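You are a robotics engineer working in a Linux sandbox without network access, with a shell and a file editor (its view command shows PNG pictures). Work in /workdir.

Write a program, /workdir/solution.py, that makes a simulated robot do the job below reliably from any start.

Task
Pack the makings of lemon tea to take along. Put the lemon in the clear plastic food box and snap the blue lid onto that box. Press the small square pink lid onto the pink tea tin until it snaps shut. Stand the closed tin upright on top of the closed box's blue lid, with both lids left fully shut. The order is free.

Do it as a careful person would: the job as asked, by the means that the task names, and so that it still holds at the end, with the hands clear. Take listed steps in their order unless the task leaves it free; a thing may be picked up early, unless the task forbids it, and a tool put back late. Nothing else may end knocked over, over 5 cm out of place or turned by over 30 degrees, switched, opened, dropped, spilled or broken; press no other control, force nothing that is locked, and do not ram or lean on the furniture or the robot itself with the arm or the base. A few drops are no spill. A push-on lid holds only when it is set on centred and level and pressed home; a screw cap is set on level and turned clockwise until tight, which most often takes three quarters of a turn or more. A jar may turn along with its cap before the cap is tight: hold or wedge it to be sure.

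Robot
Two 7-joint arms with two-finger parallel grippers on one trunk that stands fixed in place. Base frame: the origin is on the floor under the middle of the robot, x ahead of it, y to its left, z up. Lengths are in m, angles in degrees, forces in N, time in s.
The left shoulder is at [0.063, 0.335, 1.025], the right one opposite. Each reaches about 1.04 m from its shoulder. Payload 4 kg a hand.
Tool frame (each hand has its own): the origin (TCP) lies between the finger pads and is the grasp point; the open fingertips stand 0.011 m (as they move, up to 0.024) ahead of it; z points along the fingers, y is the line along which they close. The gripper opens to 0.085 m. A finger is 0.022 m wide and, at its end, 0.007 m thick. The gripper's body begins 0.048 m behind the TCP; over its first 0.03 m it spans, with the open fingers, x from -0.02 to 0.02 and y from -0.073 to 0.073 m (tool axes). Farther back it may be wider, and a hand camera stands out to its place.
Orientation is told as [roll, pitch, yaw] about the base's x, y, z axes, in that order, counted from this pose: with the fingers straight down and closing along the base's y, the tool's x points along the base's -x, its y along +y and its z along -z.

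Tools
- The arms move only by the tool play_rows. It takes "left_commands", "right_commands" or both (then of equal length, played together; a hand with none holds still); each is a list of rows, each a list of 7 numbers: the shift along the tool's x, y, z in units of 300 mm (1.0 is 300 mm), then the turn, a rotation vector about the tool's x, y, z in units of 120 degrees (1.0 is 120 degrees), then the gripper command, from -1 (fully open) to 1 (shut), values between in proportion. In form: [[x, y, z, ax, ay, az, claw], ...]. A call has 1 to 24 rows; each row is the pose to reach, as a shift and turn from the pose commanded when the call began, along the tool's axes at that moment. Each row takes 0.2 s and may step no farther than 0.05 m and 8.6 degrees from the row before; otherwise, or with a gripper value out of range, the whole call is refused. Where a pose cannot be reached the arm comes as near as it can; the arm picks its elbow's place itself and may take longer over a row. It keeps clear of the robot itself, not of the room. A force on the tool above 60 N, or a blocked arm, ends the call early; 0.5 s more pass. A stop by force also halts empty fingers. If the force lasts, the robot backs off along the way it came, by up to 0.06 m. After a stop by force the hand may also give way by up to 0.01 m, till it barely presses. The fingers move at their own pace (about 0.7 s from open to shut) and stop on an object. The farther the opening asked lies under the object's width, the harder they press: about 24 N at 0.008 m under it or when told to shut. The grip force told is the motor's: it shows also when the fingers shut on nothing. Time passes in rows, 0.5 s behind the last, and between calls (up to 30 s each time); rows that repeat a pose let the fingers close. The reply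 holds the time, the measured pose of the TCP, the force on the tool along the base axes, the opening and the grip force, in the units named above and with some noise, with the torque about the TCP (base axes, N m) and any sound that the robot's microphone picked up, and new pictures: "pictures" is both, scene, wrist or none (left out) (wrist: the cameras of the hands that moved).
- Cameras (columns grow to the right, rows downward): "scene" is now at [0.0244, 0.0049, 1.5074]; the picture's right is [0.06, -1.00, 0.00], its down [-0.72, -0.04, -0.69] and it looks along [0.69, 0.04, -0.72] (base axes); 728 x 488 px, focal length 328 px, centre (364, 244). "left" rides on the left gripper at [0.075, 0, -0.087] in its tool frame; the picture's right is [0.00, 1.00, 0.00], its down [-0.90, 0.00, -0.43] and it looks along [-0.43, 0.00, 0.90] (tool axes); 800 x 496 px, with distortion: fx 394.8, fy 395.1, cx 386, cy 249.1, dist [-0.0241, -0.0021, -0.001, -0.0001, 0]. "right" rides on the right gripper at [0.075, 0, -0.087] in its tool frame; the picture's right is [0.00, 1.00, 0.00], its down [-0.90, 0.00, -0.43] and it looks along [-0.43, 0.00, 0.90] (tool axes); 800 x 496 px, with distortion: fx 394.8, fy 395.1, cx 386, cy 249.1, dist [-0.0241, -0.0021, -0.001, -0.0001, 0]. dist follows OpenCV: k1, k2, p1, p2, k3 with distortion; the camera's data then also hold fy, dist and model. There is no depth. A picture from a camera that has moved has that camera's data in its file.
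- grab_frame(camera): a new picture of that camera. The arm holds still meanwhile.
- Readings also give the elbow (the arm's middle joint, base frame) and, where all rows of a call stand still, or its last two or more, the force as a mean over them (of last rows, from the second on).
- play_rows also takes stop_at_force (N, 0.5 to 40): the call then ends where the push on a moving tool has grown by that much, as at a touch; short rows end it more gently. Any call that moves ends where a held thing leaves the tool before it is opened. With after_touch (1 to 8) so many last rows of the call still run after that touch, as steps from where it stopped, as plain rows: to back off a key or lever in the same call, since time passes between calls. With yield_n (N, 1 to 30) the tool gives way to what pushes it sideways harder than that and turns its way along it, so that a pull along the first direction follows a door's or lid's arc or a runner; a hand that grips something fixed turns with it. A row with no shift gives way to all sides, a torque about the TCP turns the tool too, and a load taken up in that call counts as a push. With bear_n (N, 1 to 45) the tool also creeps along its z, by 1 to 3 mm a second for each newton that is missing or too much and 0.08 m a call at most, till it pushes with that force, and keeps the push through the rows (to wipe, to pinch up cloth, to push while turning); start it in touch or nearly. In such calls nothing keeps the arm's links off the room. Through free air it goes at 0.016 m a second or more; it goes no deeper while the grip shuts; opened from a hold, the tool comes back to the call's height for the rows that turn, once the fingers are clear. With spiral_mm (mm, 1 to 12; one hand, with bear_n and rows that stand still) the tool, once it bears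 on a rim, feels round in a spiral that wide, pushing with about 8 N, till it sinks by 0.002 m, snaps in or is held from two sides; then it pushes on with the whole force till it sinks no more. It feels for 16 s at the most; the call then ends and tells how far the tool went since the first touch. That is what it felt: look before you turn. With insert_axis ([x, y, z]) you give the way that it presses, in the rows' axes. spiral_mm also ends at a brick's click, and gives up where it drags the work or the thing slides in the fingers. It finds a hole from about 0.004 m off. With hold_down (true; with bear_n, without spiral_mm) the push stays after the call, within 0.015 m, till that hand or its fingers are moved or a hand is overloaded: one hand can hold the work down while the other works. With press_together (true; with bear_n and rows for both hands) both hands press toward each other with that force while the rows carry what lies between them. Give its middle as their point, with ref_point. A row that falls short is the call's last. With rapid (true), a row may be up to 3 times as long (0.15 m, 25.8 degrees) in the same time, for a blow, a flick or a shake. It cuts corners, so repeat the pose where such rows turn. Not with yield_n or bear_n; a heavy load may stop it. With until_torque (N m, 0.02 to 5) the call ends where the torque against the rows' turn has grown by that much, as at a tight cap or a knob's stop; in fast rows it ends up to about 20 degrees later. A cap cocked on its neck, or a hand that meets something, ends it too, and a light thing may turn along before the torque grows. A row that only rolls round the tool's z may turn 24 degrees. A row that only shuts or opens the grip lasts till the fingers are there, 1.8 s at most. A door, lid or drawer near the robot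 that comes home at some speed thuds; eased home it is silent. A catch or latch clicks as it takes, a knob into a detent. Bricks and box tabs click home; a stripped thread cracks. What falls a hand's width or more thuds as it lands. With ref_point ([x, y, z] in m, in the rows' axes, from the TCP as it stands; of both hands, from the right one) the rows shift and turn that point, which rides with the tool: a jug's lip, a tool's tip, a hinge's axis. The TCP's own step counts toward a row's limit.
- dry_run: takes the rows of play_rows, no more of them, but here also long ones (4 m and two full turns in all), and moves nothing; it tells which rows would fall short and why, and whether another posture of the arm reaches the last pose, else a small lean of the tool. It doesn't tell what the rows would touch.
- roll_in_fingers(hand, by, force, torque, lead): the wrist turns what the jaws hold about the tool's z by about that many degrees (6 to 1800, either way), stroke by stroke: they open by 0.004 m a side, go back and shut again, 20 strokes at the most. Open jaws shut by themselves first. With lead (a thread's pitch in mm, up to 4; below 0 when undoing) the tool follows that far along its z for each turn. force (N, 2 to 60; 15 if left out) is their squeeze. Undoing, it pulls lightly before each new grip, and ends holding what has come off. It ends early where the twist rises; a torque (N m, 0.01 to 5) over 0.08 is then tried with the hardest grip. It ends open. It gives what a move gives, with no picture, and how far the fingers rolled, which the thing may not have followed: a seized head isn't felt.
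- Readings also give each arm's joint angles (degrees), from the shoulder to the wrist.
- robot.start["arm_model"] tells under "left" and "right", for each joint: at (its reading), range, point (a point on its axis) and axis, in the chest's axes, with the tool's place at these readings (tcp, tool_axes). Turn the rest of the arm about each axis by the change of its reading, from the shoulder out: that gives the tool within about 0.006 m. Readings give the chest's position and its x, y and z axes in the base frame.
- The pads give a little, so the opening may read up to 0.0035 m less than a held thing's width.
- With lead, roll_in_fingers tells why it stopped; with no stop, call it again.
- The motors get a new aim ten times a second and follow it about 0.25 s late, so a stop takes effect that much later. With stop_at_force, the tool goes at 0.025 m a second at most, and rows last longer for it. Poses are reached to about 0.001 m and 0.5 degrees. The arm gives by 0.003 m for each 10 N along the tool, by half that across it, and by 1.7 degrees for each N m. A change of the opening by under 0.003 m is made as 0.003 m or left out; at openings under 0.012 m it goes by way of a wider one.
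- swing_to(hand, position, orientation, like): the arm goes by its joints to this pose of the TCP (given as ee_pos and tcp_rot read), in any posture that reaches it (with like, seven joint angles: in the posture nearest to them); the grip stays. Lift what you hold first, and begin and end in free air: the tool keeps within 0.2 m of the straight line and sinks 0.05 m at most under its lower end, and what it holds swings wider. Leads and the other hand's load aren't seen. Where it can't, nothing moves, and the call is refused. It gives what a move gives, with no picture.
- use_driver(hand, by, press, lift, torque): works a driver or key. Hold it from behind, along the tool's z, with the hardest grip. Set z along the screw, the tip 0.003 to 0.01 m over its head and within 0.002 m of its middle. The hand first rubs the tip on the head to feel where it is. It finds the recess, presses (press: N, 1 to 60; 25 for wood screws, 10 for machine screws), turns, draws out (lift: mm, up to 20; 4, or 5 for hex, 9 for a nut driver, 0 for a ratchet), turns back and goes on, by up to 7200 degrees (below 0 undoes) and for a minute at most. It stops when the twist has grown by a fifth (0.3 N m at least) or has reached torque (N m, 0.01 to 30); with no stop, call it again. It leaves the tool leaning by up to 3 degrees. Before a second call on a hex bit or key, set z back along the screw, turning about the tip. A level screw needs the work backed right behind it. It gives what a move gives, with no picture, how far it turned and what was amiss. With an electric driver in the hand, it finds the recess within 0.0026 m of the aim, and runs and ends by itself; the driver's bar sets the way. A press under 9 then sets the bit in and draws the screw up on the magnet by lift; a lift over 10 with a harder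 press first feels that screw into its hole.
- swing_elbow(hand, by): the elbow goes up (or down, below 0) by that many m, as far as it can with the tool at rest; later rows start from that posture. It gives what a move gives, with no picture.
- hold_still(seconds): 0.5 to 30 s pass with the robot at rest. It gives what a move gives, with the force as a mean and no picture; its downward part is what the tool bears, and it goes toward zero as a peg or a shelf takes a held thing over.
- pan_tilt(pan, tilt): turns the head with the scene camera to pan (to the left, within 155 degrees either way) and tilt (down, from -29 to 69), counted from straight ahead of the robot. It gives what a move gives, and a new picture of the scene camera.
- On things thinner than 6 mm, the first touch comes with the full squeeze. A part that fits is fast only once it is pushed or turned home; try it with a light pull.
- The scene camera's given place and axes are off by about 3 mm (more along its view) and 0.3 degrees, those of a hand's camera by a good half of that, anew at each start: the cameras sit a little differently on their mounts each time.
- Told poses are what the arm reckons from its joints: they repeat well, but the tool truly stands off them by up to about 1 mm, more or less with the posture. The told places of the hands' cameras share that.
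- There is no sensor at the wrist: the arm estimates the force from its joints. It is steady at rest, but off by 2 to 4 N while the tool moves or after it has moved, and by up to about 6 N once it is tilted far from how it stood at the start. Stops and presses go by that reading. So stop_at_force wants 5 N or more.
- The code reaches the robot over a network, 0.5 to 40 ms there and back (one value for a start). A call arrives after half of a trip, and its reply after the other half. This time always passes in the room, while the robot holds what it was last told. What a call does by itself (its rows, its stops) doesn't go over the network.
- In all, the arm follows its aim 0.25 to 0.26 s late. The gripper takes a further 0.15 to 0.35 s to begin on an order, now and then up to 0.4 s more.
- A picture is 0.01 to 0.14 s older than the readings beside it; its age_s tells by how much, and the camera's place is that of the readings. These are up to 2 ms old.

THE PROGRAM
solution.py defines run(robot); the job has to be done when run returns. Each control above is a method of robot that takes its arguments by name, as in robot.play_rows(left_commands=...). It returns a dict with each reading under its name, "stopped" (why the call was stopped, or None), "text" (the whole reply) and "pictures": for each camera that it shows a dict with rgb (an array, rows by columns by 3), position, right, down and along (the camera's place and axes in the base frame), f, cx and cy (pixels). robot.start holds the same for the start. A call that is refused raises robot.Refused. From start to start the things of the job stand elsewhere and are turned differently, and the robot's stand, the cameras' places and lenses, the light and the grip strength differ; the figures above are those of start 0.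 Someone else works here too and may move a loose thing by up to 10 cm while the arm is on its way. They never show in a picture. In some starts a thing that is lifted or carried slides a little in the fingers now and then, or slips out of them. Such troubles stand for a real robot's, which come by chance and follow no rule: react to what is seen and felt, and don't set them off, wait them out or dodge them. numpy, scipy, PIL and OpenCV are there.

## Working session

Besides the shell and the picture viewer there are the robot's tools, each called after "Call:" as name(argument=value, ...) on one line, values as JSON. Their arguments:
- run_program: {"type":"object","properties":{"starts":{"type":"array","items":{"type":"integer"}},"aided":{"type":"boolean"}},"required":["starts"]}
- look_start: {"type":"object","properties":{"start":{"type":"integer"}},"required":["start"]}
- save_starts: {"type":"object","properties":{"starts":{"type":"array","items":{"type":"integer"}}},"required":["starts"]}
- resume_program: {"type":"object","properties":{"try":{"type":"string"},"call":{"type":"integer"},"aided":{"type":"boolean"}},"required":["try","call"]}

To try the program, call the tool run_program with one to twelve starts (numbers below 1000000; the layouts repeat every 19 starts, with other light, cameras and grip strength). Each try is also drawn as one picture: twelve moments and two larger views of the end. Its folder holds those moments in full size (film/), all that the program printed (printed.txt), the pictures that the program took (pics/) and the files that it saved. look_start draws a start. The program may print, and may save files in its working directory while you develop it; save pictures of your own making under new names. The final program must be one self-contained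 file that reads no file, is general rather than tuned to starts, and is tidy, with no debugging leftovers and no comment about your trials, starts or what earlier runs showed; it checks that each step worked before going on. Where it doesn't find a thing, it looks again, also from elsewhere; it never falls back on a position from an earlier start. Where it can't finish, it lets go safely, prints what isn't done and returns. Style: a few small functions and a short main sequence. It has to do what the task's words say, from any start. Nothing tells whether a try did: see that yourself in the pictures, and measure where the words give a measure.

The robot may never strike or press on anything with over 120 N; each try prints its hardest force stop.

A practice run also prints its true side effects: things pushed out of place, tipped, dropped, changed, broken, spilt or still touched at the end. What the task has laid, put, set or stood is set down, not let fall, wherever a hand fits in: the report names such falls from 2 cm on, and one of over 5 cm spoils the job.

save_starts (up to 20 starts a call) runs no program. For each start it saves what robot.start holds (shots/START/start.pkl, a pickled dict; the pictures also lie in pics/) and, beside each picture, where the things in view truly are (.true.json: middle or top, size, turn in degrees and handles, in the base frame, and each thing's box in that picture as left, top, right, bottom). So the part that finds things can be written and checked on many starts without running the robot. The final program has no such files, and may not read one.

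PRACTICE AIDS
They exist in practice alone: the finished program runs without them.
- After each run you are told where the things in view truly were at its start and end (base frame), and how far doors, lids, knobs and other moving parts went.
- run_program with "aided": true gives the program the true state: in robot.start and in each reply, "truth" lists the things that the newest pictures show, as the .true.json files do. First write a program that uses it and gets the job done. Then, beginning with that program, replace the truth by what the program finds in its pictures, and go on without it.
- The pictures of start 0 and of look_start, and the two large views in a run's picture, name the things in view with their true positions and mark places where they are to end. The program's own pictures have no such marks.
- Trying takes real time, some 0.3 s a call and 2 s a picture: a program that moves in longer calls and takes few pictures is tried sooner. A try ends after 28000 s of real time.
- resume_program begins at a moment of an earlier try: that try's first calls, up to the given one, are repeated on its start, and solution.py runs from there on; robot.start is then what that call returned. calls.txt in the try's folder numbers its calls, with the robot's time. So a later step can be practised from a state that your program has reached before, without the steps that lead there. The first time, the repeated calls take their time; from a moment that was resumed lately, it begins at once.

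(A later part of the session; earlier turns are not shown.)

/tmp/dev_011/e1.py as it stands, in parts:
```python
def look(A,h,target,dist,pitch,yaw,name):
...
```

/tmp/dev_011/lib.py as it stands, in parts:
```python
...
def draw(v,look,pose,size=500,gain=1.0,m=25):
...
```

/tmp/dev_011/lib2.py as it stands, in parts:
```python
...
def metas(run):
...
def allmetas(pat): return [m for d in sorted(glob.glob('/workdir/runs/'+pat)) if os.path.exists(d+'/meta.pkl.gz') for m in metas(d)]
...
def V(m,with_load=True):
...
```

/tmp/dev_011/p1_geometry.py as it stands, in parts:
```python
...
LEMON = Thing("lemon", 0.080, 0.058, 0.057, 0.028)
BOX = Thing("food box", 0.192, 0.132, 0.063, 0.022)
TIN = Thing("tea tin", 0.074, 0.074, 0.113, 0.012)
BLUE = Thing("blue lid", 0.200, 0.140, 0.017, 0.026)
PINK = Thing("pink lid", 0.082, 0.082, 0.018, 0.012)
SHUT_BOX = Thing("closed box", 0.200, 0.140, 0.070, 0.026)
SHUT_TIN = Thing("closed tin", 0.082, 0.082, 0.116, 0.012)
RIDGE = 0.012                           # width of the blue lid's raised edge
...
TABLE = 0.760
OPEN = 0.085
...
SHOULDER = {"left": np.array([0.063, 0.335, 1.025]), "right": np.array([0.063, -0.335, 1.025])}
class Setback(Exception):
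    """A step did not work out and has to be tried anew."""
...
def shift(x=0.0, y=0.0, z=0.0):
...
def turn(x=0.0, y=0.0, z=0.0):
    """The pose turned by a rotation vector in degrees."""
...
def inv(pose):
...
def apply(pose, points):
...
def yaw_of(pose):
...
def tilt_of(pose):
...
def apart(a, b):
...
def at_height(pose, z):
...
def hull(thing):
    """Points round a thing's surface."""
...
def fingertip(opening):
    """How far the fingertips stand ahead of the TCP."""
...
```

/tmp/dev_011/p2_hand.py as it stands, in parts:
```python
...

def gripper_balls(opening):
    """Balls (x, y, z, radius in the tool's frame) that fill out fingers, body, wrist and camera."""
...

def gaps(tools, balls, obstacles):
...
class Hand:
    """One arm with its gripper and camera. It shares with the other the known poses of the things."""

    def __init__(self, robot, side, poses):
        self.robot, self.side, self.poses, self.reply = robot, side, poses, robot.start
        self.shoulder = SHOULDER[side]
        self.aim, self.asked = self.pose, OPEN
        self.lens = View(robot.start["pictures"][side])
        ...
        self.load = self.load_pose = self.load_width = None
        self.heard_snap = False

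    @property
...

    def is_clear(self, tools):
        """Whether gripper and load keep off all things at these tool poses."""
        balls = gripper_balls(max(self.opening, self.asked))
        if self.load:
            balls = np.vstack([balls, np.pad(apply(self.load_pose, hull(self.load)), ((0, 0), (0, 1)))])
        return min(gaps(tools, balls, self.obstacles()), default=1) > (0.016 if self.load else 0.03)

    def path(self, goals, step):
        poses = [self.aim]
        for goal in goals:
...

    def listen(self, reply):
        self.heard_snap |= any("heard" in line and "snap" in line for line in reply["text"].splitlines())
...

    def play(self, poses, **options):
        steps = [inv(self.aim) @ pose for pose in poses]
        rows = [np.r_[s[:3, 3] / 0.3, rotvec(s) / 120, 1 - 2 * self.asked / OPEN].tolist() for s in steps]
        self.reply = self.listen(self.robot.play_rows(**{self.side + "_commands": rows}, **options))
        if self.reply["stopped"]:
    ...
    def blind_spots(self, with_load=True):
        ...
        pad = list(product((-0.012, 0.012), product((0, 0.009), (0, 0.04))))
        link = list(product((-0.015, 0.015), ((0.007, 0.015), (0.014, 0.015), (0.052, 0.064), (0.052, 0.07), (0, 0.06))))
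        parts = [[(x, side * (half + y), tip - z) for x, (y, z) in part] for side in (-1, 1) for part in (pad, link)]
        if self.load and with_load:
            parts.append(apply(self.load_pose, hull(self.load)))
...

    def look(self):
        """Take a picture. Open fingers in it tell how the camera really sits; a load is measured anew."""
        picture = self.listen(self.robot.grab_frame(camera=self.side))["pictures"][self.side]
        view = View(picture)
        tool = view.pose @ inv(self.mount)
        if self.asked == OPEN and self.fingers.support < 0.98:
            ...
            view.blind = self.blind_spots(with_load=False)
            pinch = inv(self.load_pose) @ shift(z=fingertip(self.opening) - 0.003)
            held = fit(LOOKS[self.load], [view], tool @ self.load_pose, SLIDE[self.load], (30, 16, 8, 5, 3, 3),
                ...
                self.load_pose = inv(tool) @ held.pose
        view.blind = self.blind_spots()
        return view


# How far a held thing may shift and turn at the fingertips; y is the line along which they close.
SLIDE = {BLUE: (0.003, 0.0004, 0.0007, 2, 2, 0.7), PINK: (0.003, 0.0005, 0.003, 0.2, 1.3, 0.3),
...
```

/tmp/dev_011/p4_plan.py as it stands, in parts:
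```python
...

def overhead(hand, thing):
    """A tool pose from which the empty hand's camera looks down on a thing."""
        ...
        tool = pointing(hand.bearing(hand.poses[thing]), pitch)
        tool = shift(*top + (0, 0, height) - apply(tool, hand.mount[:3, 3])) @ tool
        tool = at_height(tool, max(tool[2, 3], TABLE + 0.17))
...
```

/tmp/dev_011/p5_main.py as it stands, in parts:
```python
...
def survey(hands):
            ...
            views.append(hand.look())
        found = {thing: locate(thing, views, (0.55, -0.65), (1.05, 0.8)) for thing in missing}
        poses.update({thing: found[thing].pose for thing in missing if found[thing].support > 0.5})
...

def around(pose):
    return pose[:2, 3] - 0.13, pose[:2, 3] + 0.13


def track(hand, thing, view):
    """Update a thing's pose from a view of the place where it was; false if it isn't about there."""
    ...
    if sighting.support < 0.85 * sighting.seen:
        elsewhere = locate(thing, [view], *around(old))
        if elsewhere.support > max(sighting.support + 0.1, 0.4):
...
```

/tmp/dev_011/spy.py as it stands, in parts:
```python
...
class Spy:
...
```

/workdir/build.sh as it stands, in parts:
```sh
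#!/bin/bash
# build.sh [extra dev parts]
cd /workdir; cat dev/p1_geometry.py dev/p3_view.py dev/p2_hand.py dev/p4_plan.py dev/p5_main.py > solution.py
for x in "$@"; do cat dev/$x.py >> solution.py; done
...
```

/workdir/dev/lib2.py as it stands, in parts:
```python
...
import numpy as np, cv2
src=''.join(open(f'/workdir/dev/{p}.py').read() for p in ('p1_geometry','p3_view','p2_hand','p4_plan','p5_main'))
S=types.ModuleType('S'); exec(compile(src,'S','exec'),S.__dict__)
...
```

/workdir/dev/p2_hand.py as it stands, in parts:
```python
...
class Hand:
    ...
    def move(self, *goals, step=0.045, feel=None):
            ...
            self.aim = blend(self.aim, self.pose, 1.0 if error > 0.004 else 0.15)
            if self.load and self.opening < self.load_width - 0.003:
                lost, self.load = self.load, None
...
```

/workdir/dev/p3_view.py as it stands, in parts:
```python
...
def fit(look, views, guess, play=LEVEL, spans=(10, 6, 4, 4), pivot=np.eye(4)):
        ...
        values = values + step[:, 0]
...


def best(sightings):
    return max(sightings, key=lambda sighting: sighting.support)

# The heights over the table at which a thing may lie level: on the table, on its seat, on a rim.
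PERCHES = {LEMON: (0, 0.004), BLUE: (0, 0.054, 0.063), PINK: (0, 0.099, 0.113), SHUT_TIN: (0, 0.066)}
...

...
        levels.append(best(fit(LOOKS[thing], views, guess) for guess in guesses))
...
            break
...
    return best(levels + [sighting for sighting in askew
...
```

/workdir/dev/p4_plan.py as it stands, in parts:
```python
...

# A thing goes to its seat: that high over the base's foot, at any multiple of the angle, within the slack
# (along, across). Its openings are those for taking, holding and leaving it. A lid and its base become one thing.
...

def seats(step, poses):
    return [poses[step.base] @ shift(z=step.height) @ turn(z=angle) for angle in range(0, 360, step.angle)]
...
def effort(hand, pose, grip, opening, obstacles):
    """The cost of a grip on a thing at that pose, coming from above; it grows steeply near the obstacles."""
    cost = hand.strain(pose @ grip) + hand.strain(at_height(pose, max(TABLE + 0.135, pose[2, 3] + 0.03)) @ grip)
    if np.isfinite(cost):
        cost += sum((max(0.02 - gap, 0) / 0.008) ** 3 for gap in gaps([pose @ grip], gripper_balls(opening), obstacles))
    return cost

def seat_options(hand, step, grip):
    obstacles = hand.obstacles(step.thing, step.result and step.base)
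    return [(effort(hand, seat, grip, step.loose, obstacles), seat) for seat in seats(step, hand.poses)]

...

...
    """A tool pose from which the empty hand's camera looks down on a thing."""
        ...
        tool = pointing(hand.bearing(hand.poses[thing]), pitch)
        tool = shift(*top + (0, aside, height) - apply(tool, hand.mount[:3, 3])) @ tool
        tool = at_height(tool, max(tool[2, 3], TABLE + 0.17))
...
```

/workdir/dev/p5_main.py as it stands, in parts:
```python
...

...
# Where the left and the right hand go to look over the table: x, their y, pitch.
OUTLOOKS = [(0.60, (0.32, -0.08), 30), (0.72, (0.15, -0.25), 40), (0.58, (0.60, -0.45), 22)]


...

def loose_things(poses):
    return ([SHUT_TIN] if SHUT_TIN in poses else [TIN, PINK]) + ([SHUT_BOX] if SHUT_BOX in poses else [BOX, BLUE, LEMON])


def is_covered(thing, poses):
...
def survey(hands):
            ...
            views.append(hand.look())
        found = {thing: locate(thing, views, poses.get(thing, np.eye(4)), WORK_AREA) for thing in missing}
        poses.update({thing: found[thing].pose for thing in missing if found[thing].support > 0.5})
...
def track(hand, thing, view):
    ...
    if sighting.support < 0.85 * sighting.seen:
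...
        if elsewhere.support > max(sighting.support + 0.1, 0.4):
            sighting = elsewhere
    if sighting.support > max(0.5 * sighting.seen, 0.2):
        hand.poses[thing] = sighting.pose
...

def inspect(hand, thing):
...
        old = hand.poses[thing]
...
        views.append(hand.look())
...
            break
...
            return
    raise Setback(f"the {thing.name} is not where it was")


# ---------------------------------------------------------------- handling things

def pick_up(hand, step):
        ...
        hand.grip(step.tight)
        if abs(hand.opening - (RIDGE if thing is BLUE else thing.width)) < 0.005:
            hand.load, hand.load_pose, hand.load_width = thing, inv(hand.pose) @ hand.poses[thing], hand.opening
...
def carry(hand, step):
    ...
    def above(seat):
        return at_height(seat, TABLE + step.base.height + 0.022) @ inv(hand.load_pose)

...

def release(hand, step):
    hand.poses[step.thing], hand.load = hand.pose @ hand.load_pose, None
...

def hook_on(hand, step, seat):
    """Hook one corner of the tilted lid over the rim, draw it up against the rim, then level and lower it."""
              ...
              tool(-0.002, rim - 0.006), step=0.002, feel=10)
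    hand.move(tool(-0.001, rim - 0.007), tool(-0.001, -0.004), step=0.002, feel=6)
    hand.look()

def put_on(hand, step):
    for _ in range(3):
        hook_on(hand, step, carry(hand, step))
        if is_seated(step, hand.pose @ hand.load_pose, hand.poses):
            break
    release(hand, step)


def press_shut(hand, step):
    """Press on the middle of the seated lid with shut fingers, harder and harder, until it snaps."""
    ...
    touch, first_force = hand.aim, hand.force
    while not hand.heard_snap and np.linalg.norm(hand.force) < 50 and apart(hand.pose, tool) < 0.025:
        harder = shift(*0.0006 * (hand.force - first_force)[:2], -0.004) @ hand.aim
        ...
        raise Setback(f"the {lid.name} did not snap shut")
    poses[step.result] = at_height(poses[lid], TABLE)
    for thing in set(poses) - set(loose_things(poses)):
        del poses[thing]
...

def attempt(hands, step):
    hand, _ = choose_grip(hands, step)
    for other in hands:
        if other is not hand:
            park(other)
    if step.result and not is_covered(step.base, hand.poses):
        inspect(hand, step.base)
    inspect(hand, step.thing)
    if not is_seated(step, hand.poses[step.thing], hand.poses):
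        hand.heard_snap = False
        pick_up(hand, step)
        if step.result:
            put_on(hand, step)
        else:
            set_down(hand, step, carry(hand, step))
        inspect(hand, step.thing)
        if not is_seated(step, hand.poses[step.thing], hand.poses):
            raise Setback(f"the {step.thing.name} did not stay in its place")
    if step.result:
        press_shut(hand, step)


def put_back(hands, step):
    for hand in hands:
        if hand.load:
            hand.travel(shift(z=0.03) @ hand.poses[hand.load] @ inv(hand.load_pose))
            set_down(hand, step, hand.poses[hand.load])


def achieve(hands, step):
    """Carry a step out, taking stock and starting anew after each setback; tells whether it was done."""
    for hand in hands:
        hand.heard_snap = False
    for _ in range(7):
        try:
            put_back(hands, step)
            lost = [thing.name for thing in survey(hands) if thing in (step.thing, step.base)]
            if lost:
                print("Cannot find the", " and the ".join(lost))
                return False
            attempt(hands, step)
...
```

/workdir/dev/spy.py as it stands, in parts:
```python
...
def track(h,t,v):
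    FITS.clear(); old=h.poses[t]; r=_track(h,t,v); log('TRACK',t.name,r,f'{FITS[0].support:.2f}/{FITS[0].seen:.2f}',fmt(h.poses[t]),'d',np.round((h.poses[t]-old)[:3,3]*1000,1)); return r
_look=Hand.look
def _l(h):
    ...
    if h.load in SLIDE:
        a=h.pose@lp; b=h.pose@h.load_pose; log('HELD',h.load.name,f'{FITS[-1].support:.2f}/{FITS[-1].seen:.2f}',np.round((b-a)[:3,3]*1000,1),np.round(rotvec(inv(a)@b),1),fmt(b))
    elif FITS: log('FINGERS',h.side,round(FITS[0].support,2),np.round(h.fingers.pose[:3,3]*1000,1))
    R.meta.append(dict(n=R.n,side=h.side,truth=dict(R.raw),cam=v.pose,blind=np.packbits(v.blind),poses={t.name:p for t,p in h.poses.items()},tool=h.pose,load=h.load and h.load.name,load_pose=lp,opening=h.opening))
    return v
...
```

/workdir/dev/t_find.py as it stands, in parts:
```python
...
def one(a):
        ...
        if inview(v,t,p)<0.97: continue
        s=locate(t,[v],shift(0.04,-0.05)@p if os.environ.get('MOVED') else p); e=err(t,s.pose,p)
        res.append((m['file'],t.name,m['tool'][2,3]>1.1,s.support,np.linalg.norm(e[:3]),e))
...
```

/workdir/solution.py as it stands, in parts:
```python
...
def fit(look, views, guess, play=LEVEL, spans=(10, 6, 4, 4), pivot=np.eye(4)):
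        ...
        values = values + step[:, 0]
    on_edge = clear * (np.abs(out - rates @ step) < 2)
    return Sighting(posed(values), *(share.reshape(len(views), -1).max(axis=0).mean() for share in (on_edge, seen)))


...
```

```bash
cd /workdir && python - <<'E'
def sub(p,a,b,n=1):
    s=open(p).read(); assert s.count(a)>=1,(p,a); open(p,'w').write(s.replace(a,b))
p='dev/p3_view.py'; s=open(p).read()
a=s.index('def locate')
s=s[:a]+'''def locate(thing, views, last, area=None):
    """The best sighting of a thing in an area, or else near its last pose. Lids may also lie askew."""
    x, y = last[:2, 3]
    area, levels = area or ((x - 0.13, y - 0.13), (x + 0.13, y + 0.13)), []
    for foot in TABLE + np.array(PERCHES.get(thing, [0])):
        guesses = [pose for view in views for pose in search(thing, view, foot, *area)]
        guesses.append(shift(x, y, foot) @ turn(z=yaw_of(last)))
        levels.append(best(fit(LOOKS[thing], views, guess) for guess in guesses))
        if levels[-1].support > 0.85:
            break
    if best(levels).support > 0.7 or thing not in (BLUE, PINK, SHUT_TIN):
        return best(levels)
    askew = [fit(LOOKS[thing], views, level.pose @ turn(*lean), FREE, (40, 25, 16, 10, 6, 4, 4))
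             for level in levels[:2] for lean in ((0, 0), (20, 0), (-20, 0), (0, 20), (0, -20))]
    return best(levels + [sighting for sighting in askew
                          if is_plausible(thing, sighting.pose) and sighting.support > best(levels).support + 0.15])


'''
s=s.replace('''    on_edge = clear * (np.abs(out - rates @ step) < 2)
    return Sighting(posed(values), *(share.reshape(len(views), -1).max(axis=0).mean() for share in (on_edge, seen)))
''','''    on_edge = clear ** 2 * (np.abs(out - rates @ step) < 2)
    on_edge, seen = (each.reshape(len(views), -1).sum(axis=0) for each in (on_edge, seen))
    return Sighting(posed(values), np.sqrt(on_edge / np.maximum(seen, 1)).mean(), (seen > 0).mean())
''')
open(p,'w').write(s)
p='dev/p5_main.py'
sub(p,"locate(thing, views, (0.55, -0.65), (1.05, 0.8))","locate(thing, views, poses.get(thing, np.eye(4)), WORK_AREA)")
sub(p,"OUTLOOKS = [","WORK_AREA = (0.55, -0.65), (1.05, 0.8)\nOUTLOOKS = [")
sub(p,"# Where the left and the right hand go to look over the table: x, their y, pitch.\nWORK_AREA = (0.55, -0.65), (1.05, 0.8)\n","WORK_AREA = (0.55, -0.65), (1.05, 0.8)\n# Where the left and the right hand go to look over the table: x, their y, pitch.\n")
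sub(p,'''def around(pose):
    return pose[:2, 3] - 0.13, pose[:2, 3] + 0.13


''','')
sub(p,"locate(thing, [view], *around(old))","locate(thing, [view], old)")
s=open(p).read(); a=s.index('def inspect'); b=s.index('# ---------------------------------------------------------------- handling')
s=s[:a]+'''def inspect(hand, thing):
    """Measure a thing from overhead, and also from beside if it was moved, lies askew or is hard to make out."""
    views, hand.asked = [], OPEN
    for aside in (0, 0.06, -0.06):
        old = hand.poses[thing]
        hand.travel(overhead(hand, thing, aside))
        views.append(hand.look())
        pose, support, _ = locate(thing, views[-2:], old)
        if support < 0.4:
            break
        hand.poses[thing] = pose
        if support > 0.6 and apart(old, pose) < 0.03 and (aside or tilt_of(pose) < 1):
            return
    raise Setback(f"the {thing.name} is not where it was")


'''+s[b:]
open(p,'w').write(s)
p='dev/p4_plan.py'
sub(p,"def overhead(hand, thing):","def overhead(hand, thing, aside):")
sub(p,"top + (0, 0, height)","top + (0, aside, height)")
sub('dev/t_find.py',"locate(t,[v],*around(p))","locate(t,[v],shift(0.04,-0.05)@p if os.environ.get('MOVED') else p)")
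E
python dev/t_find.py "pink lid,closed tin,lemon" 1; MOVED=1 python dev/t_find.py "pink lid,closed tin,tea tin,food box,blue lid,closed box" 1
```

```text
pink lid far 31 support pct [0.56 0.61 0.75 0.86] err [1.67 2.49 2.75 2.76]
     011_start28/pics/005_right.png 0.56 [-0.99  2.2   0.   -0.46  0.  ]
pink lid near 91 support pct [0.57 0.76 0.83 0.96] err [0.86 1.61 3.03 3.39]
     009_start9/pics/006_right.png 0.57 [-1.19 -0.71  0.   -0.04  0.  ]
closed tin far 109 support pct [0.61 0.62 0.79 0.96] err [1.79 2.54 3.38 3.69]
     011_start20/pics/067_left.png 0.62 [0.27 0.56 0.   0.06 0.  ]
     011_start25/pics/049_left.png 0.62 [0.56 0.88 0.   0.72 0.  ]
     011_start25/pics/117_left.png 0.61 [0.34 1.24 0.   0.79 0.  ]
closed tin near 100 support pct [0.72 0.76 0.82 0.99] err [0.94 1.51 1.82 2.05]
lemon far 93 support pct [0.69 0.74 0.78 0.93] err [ 5.01  7.01  8.49 11.34]
lemon near 152 support pct [0.53 0.69 0.79 0.89] err [3.77 5.53 6.82 7.16]
     008_start5/pics/041_right.png 0.52 [-2.86 -2.85  0.5  -7.85  0.  ]
pink lid far 31 support pct [0.56 0.61 0.75 0.86] err [1.67 2.5  2.75 2.76]
     011_start28/pics/005_right.png 0.56 [-0.99  2.2   0.   -0.46  0.  ]
pink lid near 91 support pct [0.57 0.76 0.83 0.96] err [0.86 1.61 3.03 3.39]
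     009_start9/pics/006_right.png 0.57 [-1.19 -0.71  0.   -0.04  0.  ]
closed tin far 109 support pct [0.52 0.61 0.79 0.96] err [ 1.91  2.86 29.06 29.63]
     011_start20/pics/067_left.png 0.53 [ 0.36  4.08  0.   -7.85  0.  ]
     011_start20/pics/090_left.png 0.61 [0.28 0.98 0.   0.1  0.  ]
     011_start20/pics/137_left.png 0.52 [ 0.38  4.63  0.   -7.74  0.  ]
     011_start25/pics/049_left.png 0.62 [0.55 0.89 0.   0.66 0.  ]
     011_start25/pics/117_left.png 0.61 [0.34 1.24 0.   0.79 0.  ]
     011_start8/pics/118_left.png 0.89 [13.24 24.41  6.02  1.95 14.21]
     011_start8/pics/122_left.png 0.89 [12.33 23.56  4.56  1.93 13.49]
     011_start8/pics/127_left.png 0.88 [10.83 26.5   7.62  3.32 14.28]
closed tin near 100 support pct [0.72 0.76 0.82 0.99] err [0.94 1.51 1.82 2.05]
tea tin far 30 support pct [0.81 0.81 0.88 0.98] err [1.27 2.47 3.03 3.09]
tea tin near 69 support pct [0.76 0.81 0.89 0.99] err [0.79 1.58 2.89 3.05]
food box far 84 support pct [0.61 0.63 0.69 0.98] err [1.52 2.81 3.87 4.26]
     011_start28/pics/027_left.png 0.61 [-0.12 -0.69  0.    0.12  0.  ]
     011_start28/pics/105_left.png 0.62 [-0.56 -0.44  0.   -0.04  0.  ]
food box near 74 support pct [0.73 0.79 0.9  0.96] err [0.84 1.78 2.27 3.97]
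blue lid far 60 support pct [1. 1. 1. 1.] err [1.43 2.52 3.28 3.42]
blue lid near 59 support pct [0.94 0.99 1.   1.  ] err [0.92 1.79 2.04 2.59]
closed box far 28 support pct [0.83 0.86 0.92 1.  ] err [1.71 2.44 3.46 3.93]
closed box near 18 support pct [0.98 0.99 1.   1.  ] err [0.57 0.88 1.13 1.19]
```

```bash
cd /workdir && cat > /tmp/b.py <<'E'
import sys; sys.path.insert(0,'/workdir')
from dev.lib2 import *
for m in allmetas('01*'):
    if m['load']!='blue lid': continue
    v=V(m,False); tool=m['tool']; lp=m['load_pose']
    pinch=inv(lp)@shift(z=fingertip(m['opening'])-0.003); piv=shift(*pinch[:3,3])@turn(z=yaw_of(pinch))
    c,yaw,tilt,ft=m['truth']['blue lid']; out=[]
    for d in (0,-6,6):
        s=fit(LOOKS[BLUE],[v],tool@lp@piv@turn(x=d)@inv(piv),SLIDE[BLUE],(30,16,8,5,3,3),piv)
        out.append(f"{s.support:.2f}/{s.seen:.2f} {np.round((apply(s.pose,(0,0,0.0085))-c)*1000).astype(int)}".ljust(26))
    print(m['file'][18:32],tilt,*out)
E
python /tmp/b.py
```

```text
start0/pics/08 0 0.35/0.37 [0 0 0]          0.33/0.38 [ 0 -1  8]       0.37/0.42 [ 0  0 -5]      
start0/pics/09 6 0.38/0.38 [ 0 -1 -1]       0.36/0.36 [-1 -2  5]       0.29/0.41 [ 0  0 -6]      
start0/pics/09 4 0.34/0.44 [ 0  0 -6]       0.38/0.38 [-1 -1  3]       0.30/0.43 [ 0  0 -7]      
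start10/pics/1 0 0.33/0.33 [ 0  0 -1]       0.32/0.33 [ 1 -1 -4]       0.27/0.30 [-1  0  5]      
start10/pics/1 5 0.33/0.33 [ 1  0 -1]       0.33/0.34 [ 2  0 -4]       0.28/0.31 [-1  0  3]      
start10/pics/1 0 0.33/0.33 [ 0  0 -1]       0.34/0.35 [ 1  0 -4]       0.31/0.31 [-1  0  3]      
start12/pics/1 6 0.34/0.36 [-2  1  5]       0.38/0.38 [-1  1 -1]       0.22/0.34 [-3  2 18]      
start12/pics/1 5 0.36/0.37 [-1  0  0]       0.37/0.38 [-1  0 -1]       0.33/0.36 [-1  0  1]      
start12/pics/1 1 0.36/0.36 [-1  0  0]       0.36/0.36 [-1  0  0]       0.34/0.35 [-1  0  1]      
start17/pics/0 2 0.12/0.30 [ 3  0 -1]       0.12/0.29 [ 3  0 -2]       0.04/0.23 [3 1 9]         
start17/pics/0 5 0.12/0.31 [ 2  0 -1]       0.14/0.31 [ 1 -1 -6]       0.04/0.26 [ 1 -1  6]      
start17/pics/0 1 0.16/0.30 [ 2 -1 -1]       0.16/0.33 [ 1 -2 -8]       0.07/0.26 [1 0 5]         
start2/pics/10 2 0.49/0.50 [1 0 0]          0.49/0.50 [1 0 0]          0.49/0.49 [1 0 0]         
start2/pics/11 5 0.50/0.50 [1 0 0]          0.50/0.50 [1 0 0]          0.50/0.50 [1 0 0]         
start2/pics/11 0 0.49/0.49 [2 0 0]          0.48/0.48 [1 0 0]          0.49/0.49 [ 2  0 -1]      
start20/pics/1 0 0.35/0.35 [ 1 -1  0]       0.35/0.36 [ 1 -1  0]       0.29/0.33 [ 1 -1 10]      
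start20/pics/1 4 0.35/0.36 [ 1 -1  0]       0.31/0.37 [ 1 -1 -2]       0.29/0.34 [ 1 -2  9]      
start20/pics/1 1 0.35/0.36 [ 1 -1  0]       0.31/0.36 [ 1 -1 -2]       0.28/0.33 [ 2 -1  8]      
start23/pics/0 0 0.36/0.38 [1 0 0]          0.34/0.36 [ 1  0 -1]       0.31/0.32 [ 1  0 10]      
start23/pics/0 5 0.35/0.38 [1 1 0]          0.32/0.36 [ 1  1 -1]       0.33/0.34 [ 0  0 10]      
start23/pics/0 0 0.36/0.38 [0 0 0]          0.34/0.36 [ 0  0 -1]       0.33/0.33 [0 0 9]         
start25/pics/0 0 0.36/0.39 [ 1  1 -1]       0.35/0.39 [ 1  1 -1]       0.33/0.34 [1 1 9]         
start25/pics/0 6 0.37/0.39 [ 1  0 -1]       0.36/0.40 [ 1  0 -1]       0.33/0.34 [0 0 8]         
start25/pics/0 1 0.36/0.39 [ 1  1 -1]       0.36/0.39 [ 1  1 -1]       0.33/0.34 [1 1 9]         
start28/pics/1 0 0.26/0.39 [ 0  1 -1]       0.25/0.40 [0 1 0]          0.25/0.39 [ 0  1 -2]      
start28/pics/1 5 0.29/0.38 [-1  1 -1]       0.19/0.34 [-1  0  9]       0.30/0.39 [-1  0 -1]      
start28/pics/1 1 0.33/0.39 [0 1 0]          0.22/0.35 [0 1 9]          0.31/0.39 [ 0  1 -1]      
start5/pics/09 0 0.28/0.35 [-1  1 -1]       0.28/0.36 [-1  1 -2]       0.18/0.33 [ 0  1 10]      
start5/pics/09 5 0.28/0.34 [-1  1 -1]       0.24/0.36 [ 0  1 -2]       0.23/0.32 [-1  0  9]      
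start7/pics/08 0 0.34/0.34 [-1  1 -1]       0.33/0.34 [-1  1 -2]       0.28/0.31 [-1  1  8]      
start7/pics/09 6 0.33/0.35 [ 0  0 -1]       0.29/0.36 [ 0  0 -6]       0.30/0.32 [-1  0  7]      
start7/pics/09 1 0.34/0.34 [ 0  1 -1]       0.31/0.35 [ 0  1 -3]       0.30/0.31 [0 1 7]         
start8/pics/08 6 0.22/0.31 [ 2  1 11]       0.34/0.38 [ 1 -1  0]       0.16/0.31 [ 2  1 22]      
start8/pics/09 5 0.25/0.31 [ 1  0 11]       0.34/0.38 [ 1 -1  0]       0.17/0.29 [ 0  1 21]      
start8/pics/09 0 0.29/0.34 [ 1 -1  0]       0.28/0.36 [ 1 -1 -1]       0.19/0.32 [ 1  0 10]      
```

```bash
cd /workdir && grep -E "HELD blue|FINGERS" runs/011_start17/log.txt runs/011_start28/log.txt| cut -c1-160; cat > /tmp/b.py <<'E'
import sys; sys.path.insert(0,'/workdir')
from dev.lib2 import *
ims=[]
for r in ('011_start17','011_start28'):
    m=[m for m in metas(r) if m['load']=='blue lid'][1]
    v=V(m,False); tool=m['tool']; lp=m['load_pose']; print(m['file'],m['n'])
    raw=View(load(m['file'])); print(inv(tool)@raw.pose*1000); print((inv(raw.pose)@v.pose)[:3,3]*1000)
    ims.append(draw(v,LOOKS[BLUE],tool@lp,760,1.5))
tile(ims,2,'/workdir/pics/a.png')
E
python /tmp/b.py; ls runs/011_start17/pics | tr '\n' ' ' | cut -c1-1500
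```

```text
runs/011_start17/log.txt:FINGERS right 1.0 [-0.9 -0.9 -1. ]
runs/011_start17/log.txt:FINGERS left 1.0 [-0.7 -0.4 -0.7]
runs/011_start17/log.txt:HELD blue lid 0.29/0.29 [-0.1 -1.  -3.1] [ 2.6  0.4 -0.2] [0.6572, -0.0854, 0.8426] yaw -178.5 tilt 2.6
runs/011_start17/log.txt:HELD blue lid 0.27/0.29 [-0.3 -0.1 -0.1] [ 0.1 -0.2 -0. ] [0.6528, -0.0286, 0.845] yaw -178.4 tilt 4.7
runs/011_start17/log.txt:HELD blue lid 0.30/0.31 [0.1 0.1 0.2] [-0.2  0.2 -0. ] [0.6584, -0.0233, 0.8145] yaw -178.1 tilt 0.1
runs/011_start28/log.txt:FINGERS right 1.0 [1.2 0.2 1. ]
runs/011_start28/log.txt:FINGERS left 1.0 [ 1.8  1.4 -1.3]
runs/011_start28/log.txt:HELD blue lid 0.41/0.41 [-0.5  0.1 -0.7] [-0.1 -0.4 -0. ] [0.7838, -0.1206, 0.8446] yaw 162.0 tilt 0.5
runs/011_start28/log.txt:HELD blue lid 0.39/0.40 [-0.1  0.1  0.1] [-0.4  0.1  0. ] [0.7196, -0.0635, 0.8452] yaw 162.3 tilt 5.0
runs/011_start28/log.txt:HELD blue lid 0.39/0.40 [-0.1 -0.   0.1] [-0.2  0.1 -0. ] [0.7266, -0.0595, 0.8145] yaw 162.1 tilt 0.4
/workdir/runs/011_start17/pics/089_right.png 71
[[  -0.1  -902.4  -430.89   75.  ]
 [1000.     -0.34    0.48    0.66]
 [  -0.58 -430.89  902.4   -86.91]
 [   0.      0.      0.   1000.  ]]
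[0.94 0.88 1.  ]
/workdir/runs/011_start28/pics/121_right.png 99
[[  -0.37 -902.89 -429.88   75.54]
 [1000.     -0.23   -0.36   -0.24]
 [   0.23 -429.88  902.89  -86.62]
 [   0.      0.      0.   1000.  ]]
[-1.15 -0.22 -1.04]
000_left.json 000_left.png 000_right.json 000_right.png 000_scene.json 000_scene.png 005_right.json 005_right.png 008_left.json 008_left.png 012_left.json 012_left.png 014_left.json 014_left.png 017_left.json 017_left.png 022_left.json 022_left.png 025_left.json 025_left.png 029_left.json 029_left.png 034_left.json 034_left.png 045_left.json 045_left.png 047_right.json 047_right.png 051_left.json 051_left.png 054_left.json 054_left.png 059_left.json 059_left.png 067_left.json 067_left.png 070_left.json 070_left.png 072_right.json 072_right.png 076_right.json 076_right.png 078_right.json 078_right.png 081_right.json 081_right.png 086_right.json 086_right.png 089_right.json 089_right.png 093_right.json 093_right.png 097_right.json 097_right.png 111_right.json 111_right.png 114_left.json 114_left.png 117_left.json 117_left.png 120_left.json 120_left.png 124_left.json 124_left.png 131_left.json 131_left.png 
```

View /workdir/pics/a.png

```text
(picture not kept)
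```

```bash
cd /workdir && cat >> dev/lib2.py <<'E'

def truetool(m):
    d=os.path.dirname(m['file']); raw=View(load(m['file']))
    mount=np.array([[0,-.9026,-.4305,.075],[1,0,0,0],[0,-.4305,.9026,-.087],[0,0,0,1]])
    return m.get('tool2',raw.pose@inv(mount))
E
cat > /tmp/b.py <<'E'
import sys; sys.path.insert(0,'/workdir')
from dev.lib2 import *
for m in allmetas('011*'):
    if m['load']!='blue lid': continue
    v=V(m,False); tool=truetool(m); lp=m['load_pose']
    pinch=inv(lp)@shift(z=fingertip(m['opening'])-0.003); piv=shift(*pinch[:3,3])@turn(z=yaw_of(pinch))
    c,yaw,tilt,ft=m['truth']['blue lid']; out=[]
    for d in (0,-6,6):
        s=fit(LOOKS[BLUE],[v],tool@lp@piv@turn(x=d)@inv(piv),SLIDE[BLUE],(30,16,8,5,3,3),piv)
        out.append(f"{s.support:.2f}/{s.seen:.2f} {int(np.round((apply(s.pose,(0,0,0.0085))-c)*1000)[2])}".ljust(14))
    print(m['file'][18:26],tilt,*out)
E
python /tmp/b.py
```

```text
start10/ 0 0.33/0.33 -1   0.34/0.34 -4   0.29/0.31 4   
start10/ 5 0.33/0.33 -2   0.33/0.34 -5   0.32/0.32 2   
start10/ 0 0.33/0.34 -1   0.32/0.36 -5   0.32/0.32 2   
start12/ 6 0.36/0.37 0    0.38/0.38 -1   0.22/0.36 17  
start12/ 5 0.38/0.38 -1   0.38/0.38 -1   0.35/0.37 0   
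start12/ 1 0.36/0.36 0    0.36/0.36 0    0.34/0.35 1   
start17/ 2 0.22/0.26 -1   0.23/0.26 -1   0.12/0.22 8   
start17/ 5 0.21/0.28 -1   0.18/0.29 -5   0.12/0.23 6   
start17/ 1 0.25/0.26 -1   0.16/0.34 -8   0.14/0.23 5   
start2/p 2 0.49/0.50 0    0.50/0.51 0    0.49/0.49 0   
start2/p 5 0.50/0.50 0    0.50/0.50 0    0.50/0.50 0   
start2/p 0 0.49/0.49 0    0.48/0.48 0    0.49/0.49 -1  
start20/ 0 0.35/0.37 0    0.34/0.38 -1   0.34/0.36 1   
start20/ 4 0.35/0.37 -1   0.34/0.39 -2   0.29/0.35 8   
start20/ 1 0.35/0.36 -1   0.32/0.39 -10  0.31/0.34 8   
start23/ 0 0.35/0.37 0    0.35/0.38 -1   0.32/0.34 9   
start23/ 5 0.36/0.38 0    0.34/0.36 -1   0.31/0.33 9   
start23/ 0 0.38/0.38 -1   0.36/0.36 -1   0.33/0.34 9   
start25/ 0 0.38/0.40 -1   0.38/0.40 -1   0.33/0.34 8   
start25/ 6 0.36/0.39 -1   0.36/0.39 -2   0.33/0.34 8   
start25/ 1 0.36/0.39 -1   0.37/0.40 -1   0.34/0.34 8   
start28/ 0 0.24/0.39 -1   0.24/0.41 -1   0.26/0.40 -2  
start28/ 5 0.33/0.39 -1   0.20/0.32 8    0.31/0.38 -2  
start28/ 1 0.34/0.39 0    0.22/0.31 9    0.32/0.39 -1  
start5/p 0 0.27/0.35 -1   0.28/0.35 -2   0.21/0.33 9   
start5/p 5 0.31/0.34 -1   0.30/0.39 -11  0.28/0.32 8   
start7/p 0 0.34/0.34 -1   0.33/0.35 -2   0.23/0.31 8   
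start7/p 6 0.33/0.35 -1   0.28/0.34 -9   0.29/0.32 7   
start7/p 1 0.34/0.34 -1   0.32/0.35 -3   0.30/0.31 6   
start8/p 6 0.26/0.30 11   0.37/0.38 0    0.20/0.28 20  
start8/p 5 0.27/0.31 11   0.35/0.38 0    0.23/0.29 20  
start8/p 0 0.30/0.33 0    0.29/0.33 -1   0.28/0.30 10  
```

```bash
cd /workdir && cat > dev/ed.py <<'E'
def sub(p,a,b):
    p='/workdir/dev/'+p; s=open(p).read(); assert s.count(a)>=1,(p,a); open(p,'w').write(s.replace(a,b))
def between(p,a,b,new):
    p='/workdir/dev/'+p; s=open(p).read(); i=s.index(a); j=s.index(b,i) if b else len(s); open(p,'w').write(s[:i]+new+s[j:])
G,Vw,H,P,M='p1_geometry.py','p3_view.py','p2_hand.py','p4_plan.py','p5_main.py'
E
python - <<'E'
from dev.ed import *
between(Vw,'def best(','# The heights over','''def best(sightings, margin=0.0):
    """The sighting with the most support; the others have to beat the first by the margin."""
    first, *others = sightings
    rival = max(others, key=lambda sighting: sighting.support, default=first)
    return rival if rival.support > first.support + margin else first


''')
between(Vw,'    return best(levels + [',None,'''    return best([best(levels)] + [sighting for sighting in askew if is_plausible(thing, sighting.pose)], 0.15)


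''')
sub(H,'''It shares with the other the known poses of the things."""''','''Both share the things' known poses and the snaps heard."""''')
sub(H,'''    def __init__(self, robot, side, poses):
        self.robot, self.side, self.poses, self.reply = robot, side, poses, robot.start
        self.shoulder = SHOULDER[side]
''','''    def __init__(self, robot, side, poses, snaps):
        self.robot, self.side, self.poses, self.snaps = robot, side, poses, snaps
        self.reply, self.shoulder = robot.start, SHOULDER[side]
''')
sub(H,"        self.heard_snap = False\n","")
between(H,'    def is_clear','    def path','''    def is_clear(self, tools):
        """Whether gripper and load, even if it sags, keep off all things at these tool poses."""
        balls = gripper_balls(max(self.opening, self.asked))
        if self.load:
            balls = np.vstack([balls, np.pad(apply(self.load_pose, hull(self.load)), ((0, 0), (0, 1)))])
            tools = [shift(z=-SAG * self.load.length) @ tool for tool in tools]
        return min(gaps(tools, balls, self.obstacles()), default=1) > (0.014 if self.load else 0.03)

''')
between(H,'    def listen','    def play','''    def call(self, control, **arguments):
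        try:
            reply = getattr(self.robot, control)(**arguments)
        except self.robot.Refused as refusal:
            raise Setback(f"the robot refused: {refusal}") from refusal
        self.snaps += [line for line in reply["text"].splitlines() if "heard" in line and "snap" in line]
        return reply

''')
sub(H,'''self.listen(self.robot.play_rows(**{self.side + "_commands": rows}, **options))''','''self.call("play_rows", **{self.side + "_commands": rows}, **options)''')
sub(H,'''        picture = self.listen(self.robot.grab_frame(camera=self.side))["pictures"][self.side]
        view = View(picture)
''','''        view = View(self.call("grab_frame", camera=self.side)["pictures"][self.side])
''')
between(H,'            pinch = inv(','        view.blind = self.blind_spots()\n','''            self.measure_load(view, tool)
''')
sub(H,'''    def look(self):''','''    def measure_load(self, view, tool):
        """Find how the load now lies in the fingers; the blue lid, held by its edge, may sag."""
        pinch = inv(self.load_pose) @ shift(z=fingertip(self.opening) - 0.003)
        pivot = shift(*pinch[:3, 3]) @ turn(z=yaw_of(pinch))
        guesses = [tool @ self.load_pose @ pivot @ turn(x=sag) @ inv(pivot)
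                   for sag in ((0, -6, 6) if self.load is BLUE else (0,))]
        held = best([fit(LOOKS[self.load], [view], guess, SLIDE[self.load], (30, 16, 8, 5, 3, 3), pivot)
                     for guess in guesses], 0.04)
        if held.support > 0.5 * held.seen:
            self.load_pose = inv(tool) @ held.pose

    def look(self):''')
s=open('/workdir/dev/'+H).read(); i=s.index('# How far a held thing'); tail=s[i:]; s=s[:i]
s=s.replace('def gripper_balls',tail.rstrip()+'\nSAG = 0.1                               # how far it may sink unseen, as a share of its length\n\n\ndef gripper_balls')
s=s.replace('''        link = list(product((-0.015, 0.015), ((0.007, 0.015), (0.014, 0.015), (0.052, 0.064), (0.052, 0.07), (0, 0.06))))
''','''        link = list(product((-0.015, 0.015),
                            ((0.007, 0.015), (0.014, 0.015), (0.052, 0.064), (0.052, 0.07), (0, 0.06))))
''')
open('/workdir/dev/'+H,'w').write(s)

between(P,'# A thing goes to its seat','def seats','''# A thing goes to its seat: that high over the base's foot, at any multiple of the angle, within the slack (along,
# across). The fingers come wide, are asked to be tight and stop at the width. A lid and its base become one result.
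Step = namedtuple("Step", "thing base height angle slack grips wide tight width result")
SHUT_THE_TIN = Step(PINK, TIN, 0.099, 90, (0.01, 0.01), list(square_grips(0.0015)), OPEN, 0, PINK.width, SHUT_TIN)
PACK_THE_LEMON = Step(LEMON, BOX, 0.004, 15, (0.07, 0.04), list(lemon_grips()), OPEN, 0.052, LEMON.width, None)
SHUT_THE_BOX = Step(BLUE, BOX, 0.054, 180, (0.01, 0.01), list(ridge_grips()), 0.035, 0, RIDGE, SHUT_BOX)
STACK_THE_TIN = Step(SHUT_TIN, SHUT_BOX, 0.066, 15, (0.03, 0.015), list(square_grips(0.09)), OPEN, 0, PINK.width, None)


def loosened(opening):
    return min(opening + 0.016, OPEN)


''')
sub(P,'step.loose,','loosened(step.width),')
sub(P,'TABLE + 0.135','TABLE + 0.14')
sub(P,'''        cost += sum((max(0.02 - gap, 0) / 0.008) ** 3 for gap in gaps([pose @ grip], gripper_balls(opening), obstacles))
''','''        for gap in gaps([pose @ grip], gripper_balls(opening), obstacles):
            cost += (max(0.02 - gap, 0) / 0.008) ** 3
''')
sub(M,'''        elsewhere = locate(thing, [view], old)
        if elsewhere.support > max(sighting.support + 0.1, 0.4):
            sighting = elsewhere
''','''        sighting = best([sighting, locate(thing, [view], old)], max(0.1, 0.4 - sighting.support))
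''')
sub(M,"(RIDGE if thing is BLUE else thing.width)","step.width")
sub(M,"TABLE + step.base.height + 0.022)","TABLE + step.base.height + 0.017 + SAG * step.thing.length)")
between(M,'def release','def hook_on','''def release(hand):
    hand.poses[hand.load], hand.load = hand.pose @ hand.load_pose, None
    hand.grip(loosened(hand.opening))
    hand.move(shift(z=0.03) @ hand.aim, step=0.015)


def set_down(hand, place, depth=0.012):
    """Lower the load until it is felt to rest on its place or not far below it, and let go."""
    tool = place @ inv(hand.load_pose)
    hand.move(shift(z=0.022) @ tool, step=0.015)
    if not hand.move(shift(z=-depth) @ tool, step=0.003, feel=6):
        raise Setback(f"there is nothing under the {hand.load.name}")
    release(hand)


def put_back(hand):
    """Return a load to where it was taken from."""
    if hand.load:
        place = hand.poses[hand.load]
        hand.travel(shift(z=0.03) @ place @ inv(hand.load_pose))
        set_down(hand, place, place[2, 3] - TABLE + 0.012)


''')
sub(M,"tool(-0.001, -0.004)","tool(-0.001, -0.007)")
between(M,'def put_on','def press_shut','''def put_on(hand, step):
    for _ in range(3):
        hook_on(hand, step, carry(hand, step))
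        if is_seated(step, hand.pose @ hand.load_pose, hand.poses):
            return release(hand)
    raise Setback(f"the {step.thing.name} does not go onto the {step.base.name}")


''')
sub(M,"not hand.heard_snap","not hand.snaps")
sub(M,'''def loose_things(poses):
    return ([SHUT_TIN] if SHUT_TIN in poses else [TIN, PINK]) + ([SHUT_BOX] if SHUT_BOX in poses else [BOX, BLUE, LEMON])
''','''def loose_things(poses):
    tin = [SHUT_TIN] if SHUT_TIN in poses else [TIN, PINK]
    return tin + ([SHUT_BOX] if SHUT_BOX in poses else [BOX, BLUE, LEMON])
''')
between(M,'def attempt',None,'''def attempt(hands, step):
    """Take stock, bring the step's thing to its seat, see that it sits there, and press a lid shut."""
    for hand in hands:
        put_back(hand)
    for thing in survey(hands):
        if thing in (step.thing, step.base):
            raise Setback(f"the {thing.name} is nowhere to be seen")
    hand, _ = choose_grip(hands, step)
    park(hands[1 - hands.index(hand)])
    if step.result and not is_covered(step.base, hand.poses):
        inspect(hand, step.base)
    inspect(hand, step.thing)
    if not is_seated(step, hand.poses[step.thing], hand.poses) or (step.result and not hand.snaps):
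        hand.snaps.clear()
        pick_up(hand, step)
        if step.result:
            put_on(hand, step)
        else:
            set_down(hand, carry(hand, step))
        inspect(hand, step.thing)
        if not is_seated(step, hand.poses[step.thing], hand.poses):
            raise Setback(f"the {step.thing.name} did not stay in its place")
    if step.result:
        press_shut(hand, step)


def achieve(action, *arguments, tries=7):
    """Carry an action out, starting anew after each setback; tells whether it was done."""
    for _ in range(tries):
        try:
            action(*arguments)
            return True
        except Setback as setback:
            print("Setback:", setback)
    return False


def run(robot):
    poses, snaps = {}, []
    hands = [Hand(robot, side, poses, snaps) for side in SHOULDER]
    for hand in hands:
        achieve(face_outward, hand, tries=2)
    tin_shut = achieve(attempt, hands, SHUT_THE_TIN)
    packed = achieve(attempt, hands, PACK_THE_LEMON)
    box_shut = packed and achieve(attempt, hands, SHUT_THE_BOX)
    stacked = tin_shut and box_shut and achieve(attempt, hands, STACK_THE_TIN)
    for hand, action in product(hands, (put_back, park)):
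        achieve(action, hand, tries=2)
    for done, text in ((tin_shut, "the tin is shut"), (packed, "the lemon is in the box"),
                       (box_shut, "the box is shut"), (stacked, "the tin stands on the box")):
        print("Done:" if done else "Not done:", text)


''')
sub(M,'''    poses[step.result] = at_height(poses[lid], TABLE)
''','''    hand.snaps.clear()
    poses[step.result] = at_height(poses[lid], TABLE)
''')
sub('spy.py',"tool=h.pose,","tool=h.pose,tool2=v.pose@h.fingers.pose@inv(h.mount),")
sub('spy.py',"{FITS[-1].support:.2f}/{FITS[-1].seen:.2f}","{FITS[0].support:.2f}/{FITS[0].seen:.2f}")
E
./build.sh spy; awk 'length>120' dev/p?_*.py; grep -h -A1 "TRACK lemon" runs/011*/log.txt | head -0; for d in runs/011*; do grep -A4 "TRACK lemon" $d/log.txt | grep " n1 " | sed 's/.*op//' ; done | tr '\n' ' '
```

```text
951 solution.py
 0.0556  0.0556  0.0544  0.0553  0.0551  0.0545  0.0556  0.0553  0.0548  0.0547  0.0552  0.0552 
```

```bash
cd /workdir && for d in runs/011*; do grep -A22 "TRACK lemon" $d/log.txt | grep " op " | sed 's/.* op //' | cut -c1-6 | tr '\n' ' '; echo; done; python - <<'E'
from dev.ed import *
sub(H,"self.opening < self.load_width - 0.003:","self.opening < max(self.load_width - 0.003, self.asked + 0.001):")
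sub(M,"if abs(hand.opening - step.width) < 0.005:","if max(step.width - 0.005, step.tight + 0.0012) < hand.opening < step.width + 0.005:")
E
./build.sh spy
```

```text
0.0853 0.0556 0.0556 0.0556 0.0556 0.0707 0.0707 0.0853 0.0853 0.0853 
0.0852 0.0556 0.0556 0.0556 0.0556 0.0708 0.0708 0.0852 0.0852 0.0852 
0.0848 0.0544 0.0544 0.0544 0.0536 0.0704 0.07 0.0852 0.0852 0.0852 
0.0851 0.0553 0.0549 0.0549 0.0549 0.07 0.07 0.0851 0.0851 0.0851 
0.0853 0.0551 0.0551 0.0551 0.0551 0.0704 0.0704 0.0853 0.0853 0.0853 
0.0847 0.0545 0.0545 0.0545 0.054  0.0703 0.0703 0.0852 0.0852 0.0852 
0.0852 0.0556 0.0556 0.0556 0.0556 0.07 0.07 0.0848 0.0848 0.0852 
0.0851 0.0553 0.0553 0.0553 0.0553 0.0703 0.0703 0.0851 0.0851 0.0851 
0.0852 0.0548 0.0548 0.0548 0.0548 0.0701 0.0701 0.0848 0.0848 0.0848 
0.0853 0.0547 0.0544 0.0544 0.0541 0.0707 0.0704 0.0853 0.0853 0.0853 
0.0851 0.0552 0.0549 0.0549 0.0549 0.07 0.07 0.0851 0.0851 0.0851 
0.0848 0.0552 0.0552 0.0552 0.0552 0.0703 0.0703 0.0853 0.0853 0.0853 
951 solution.py
```

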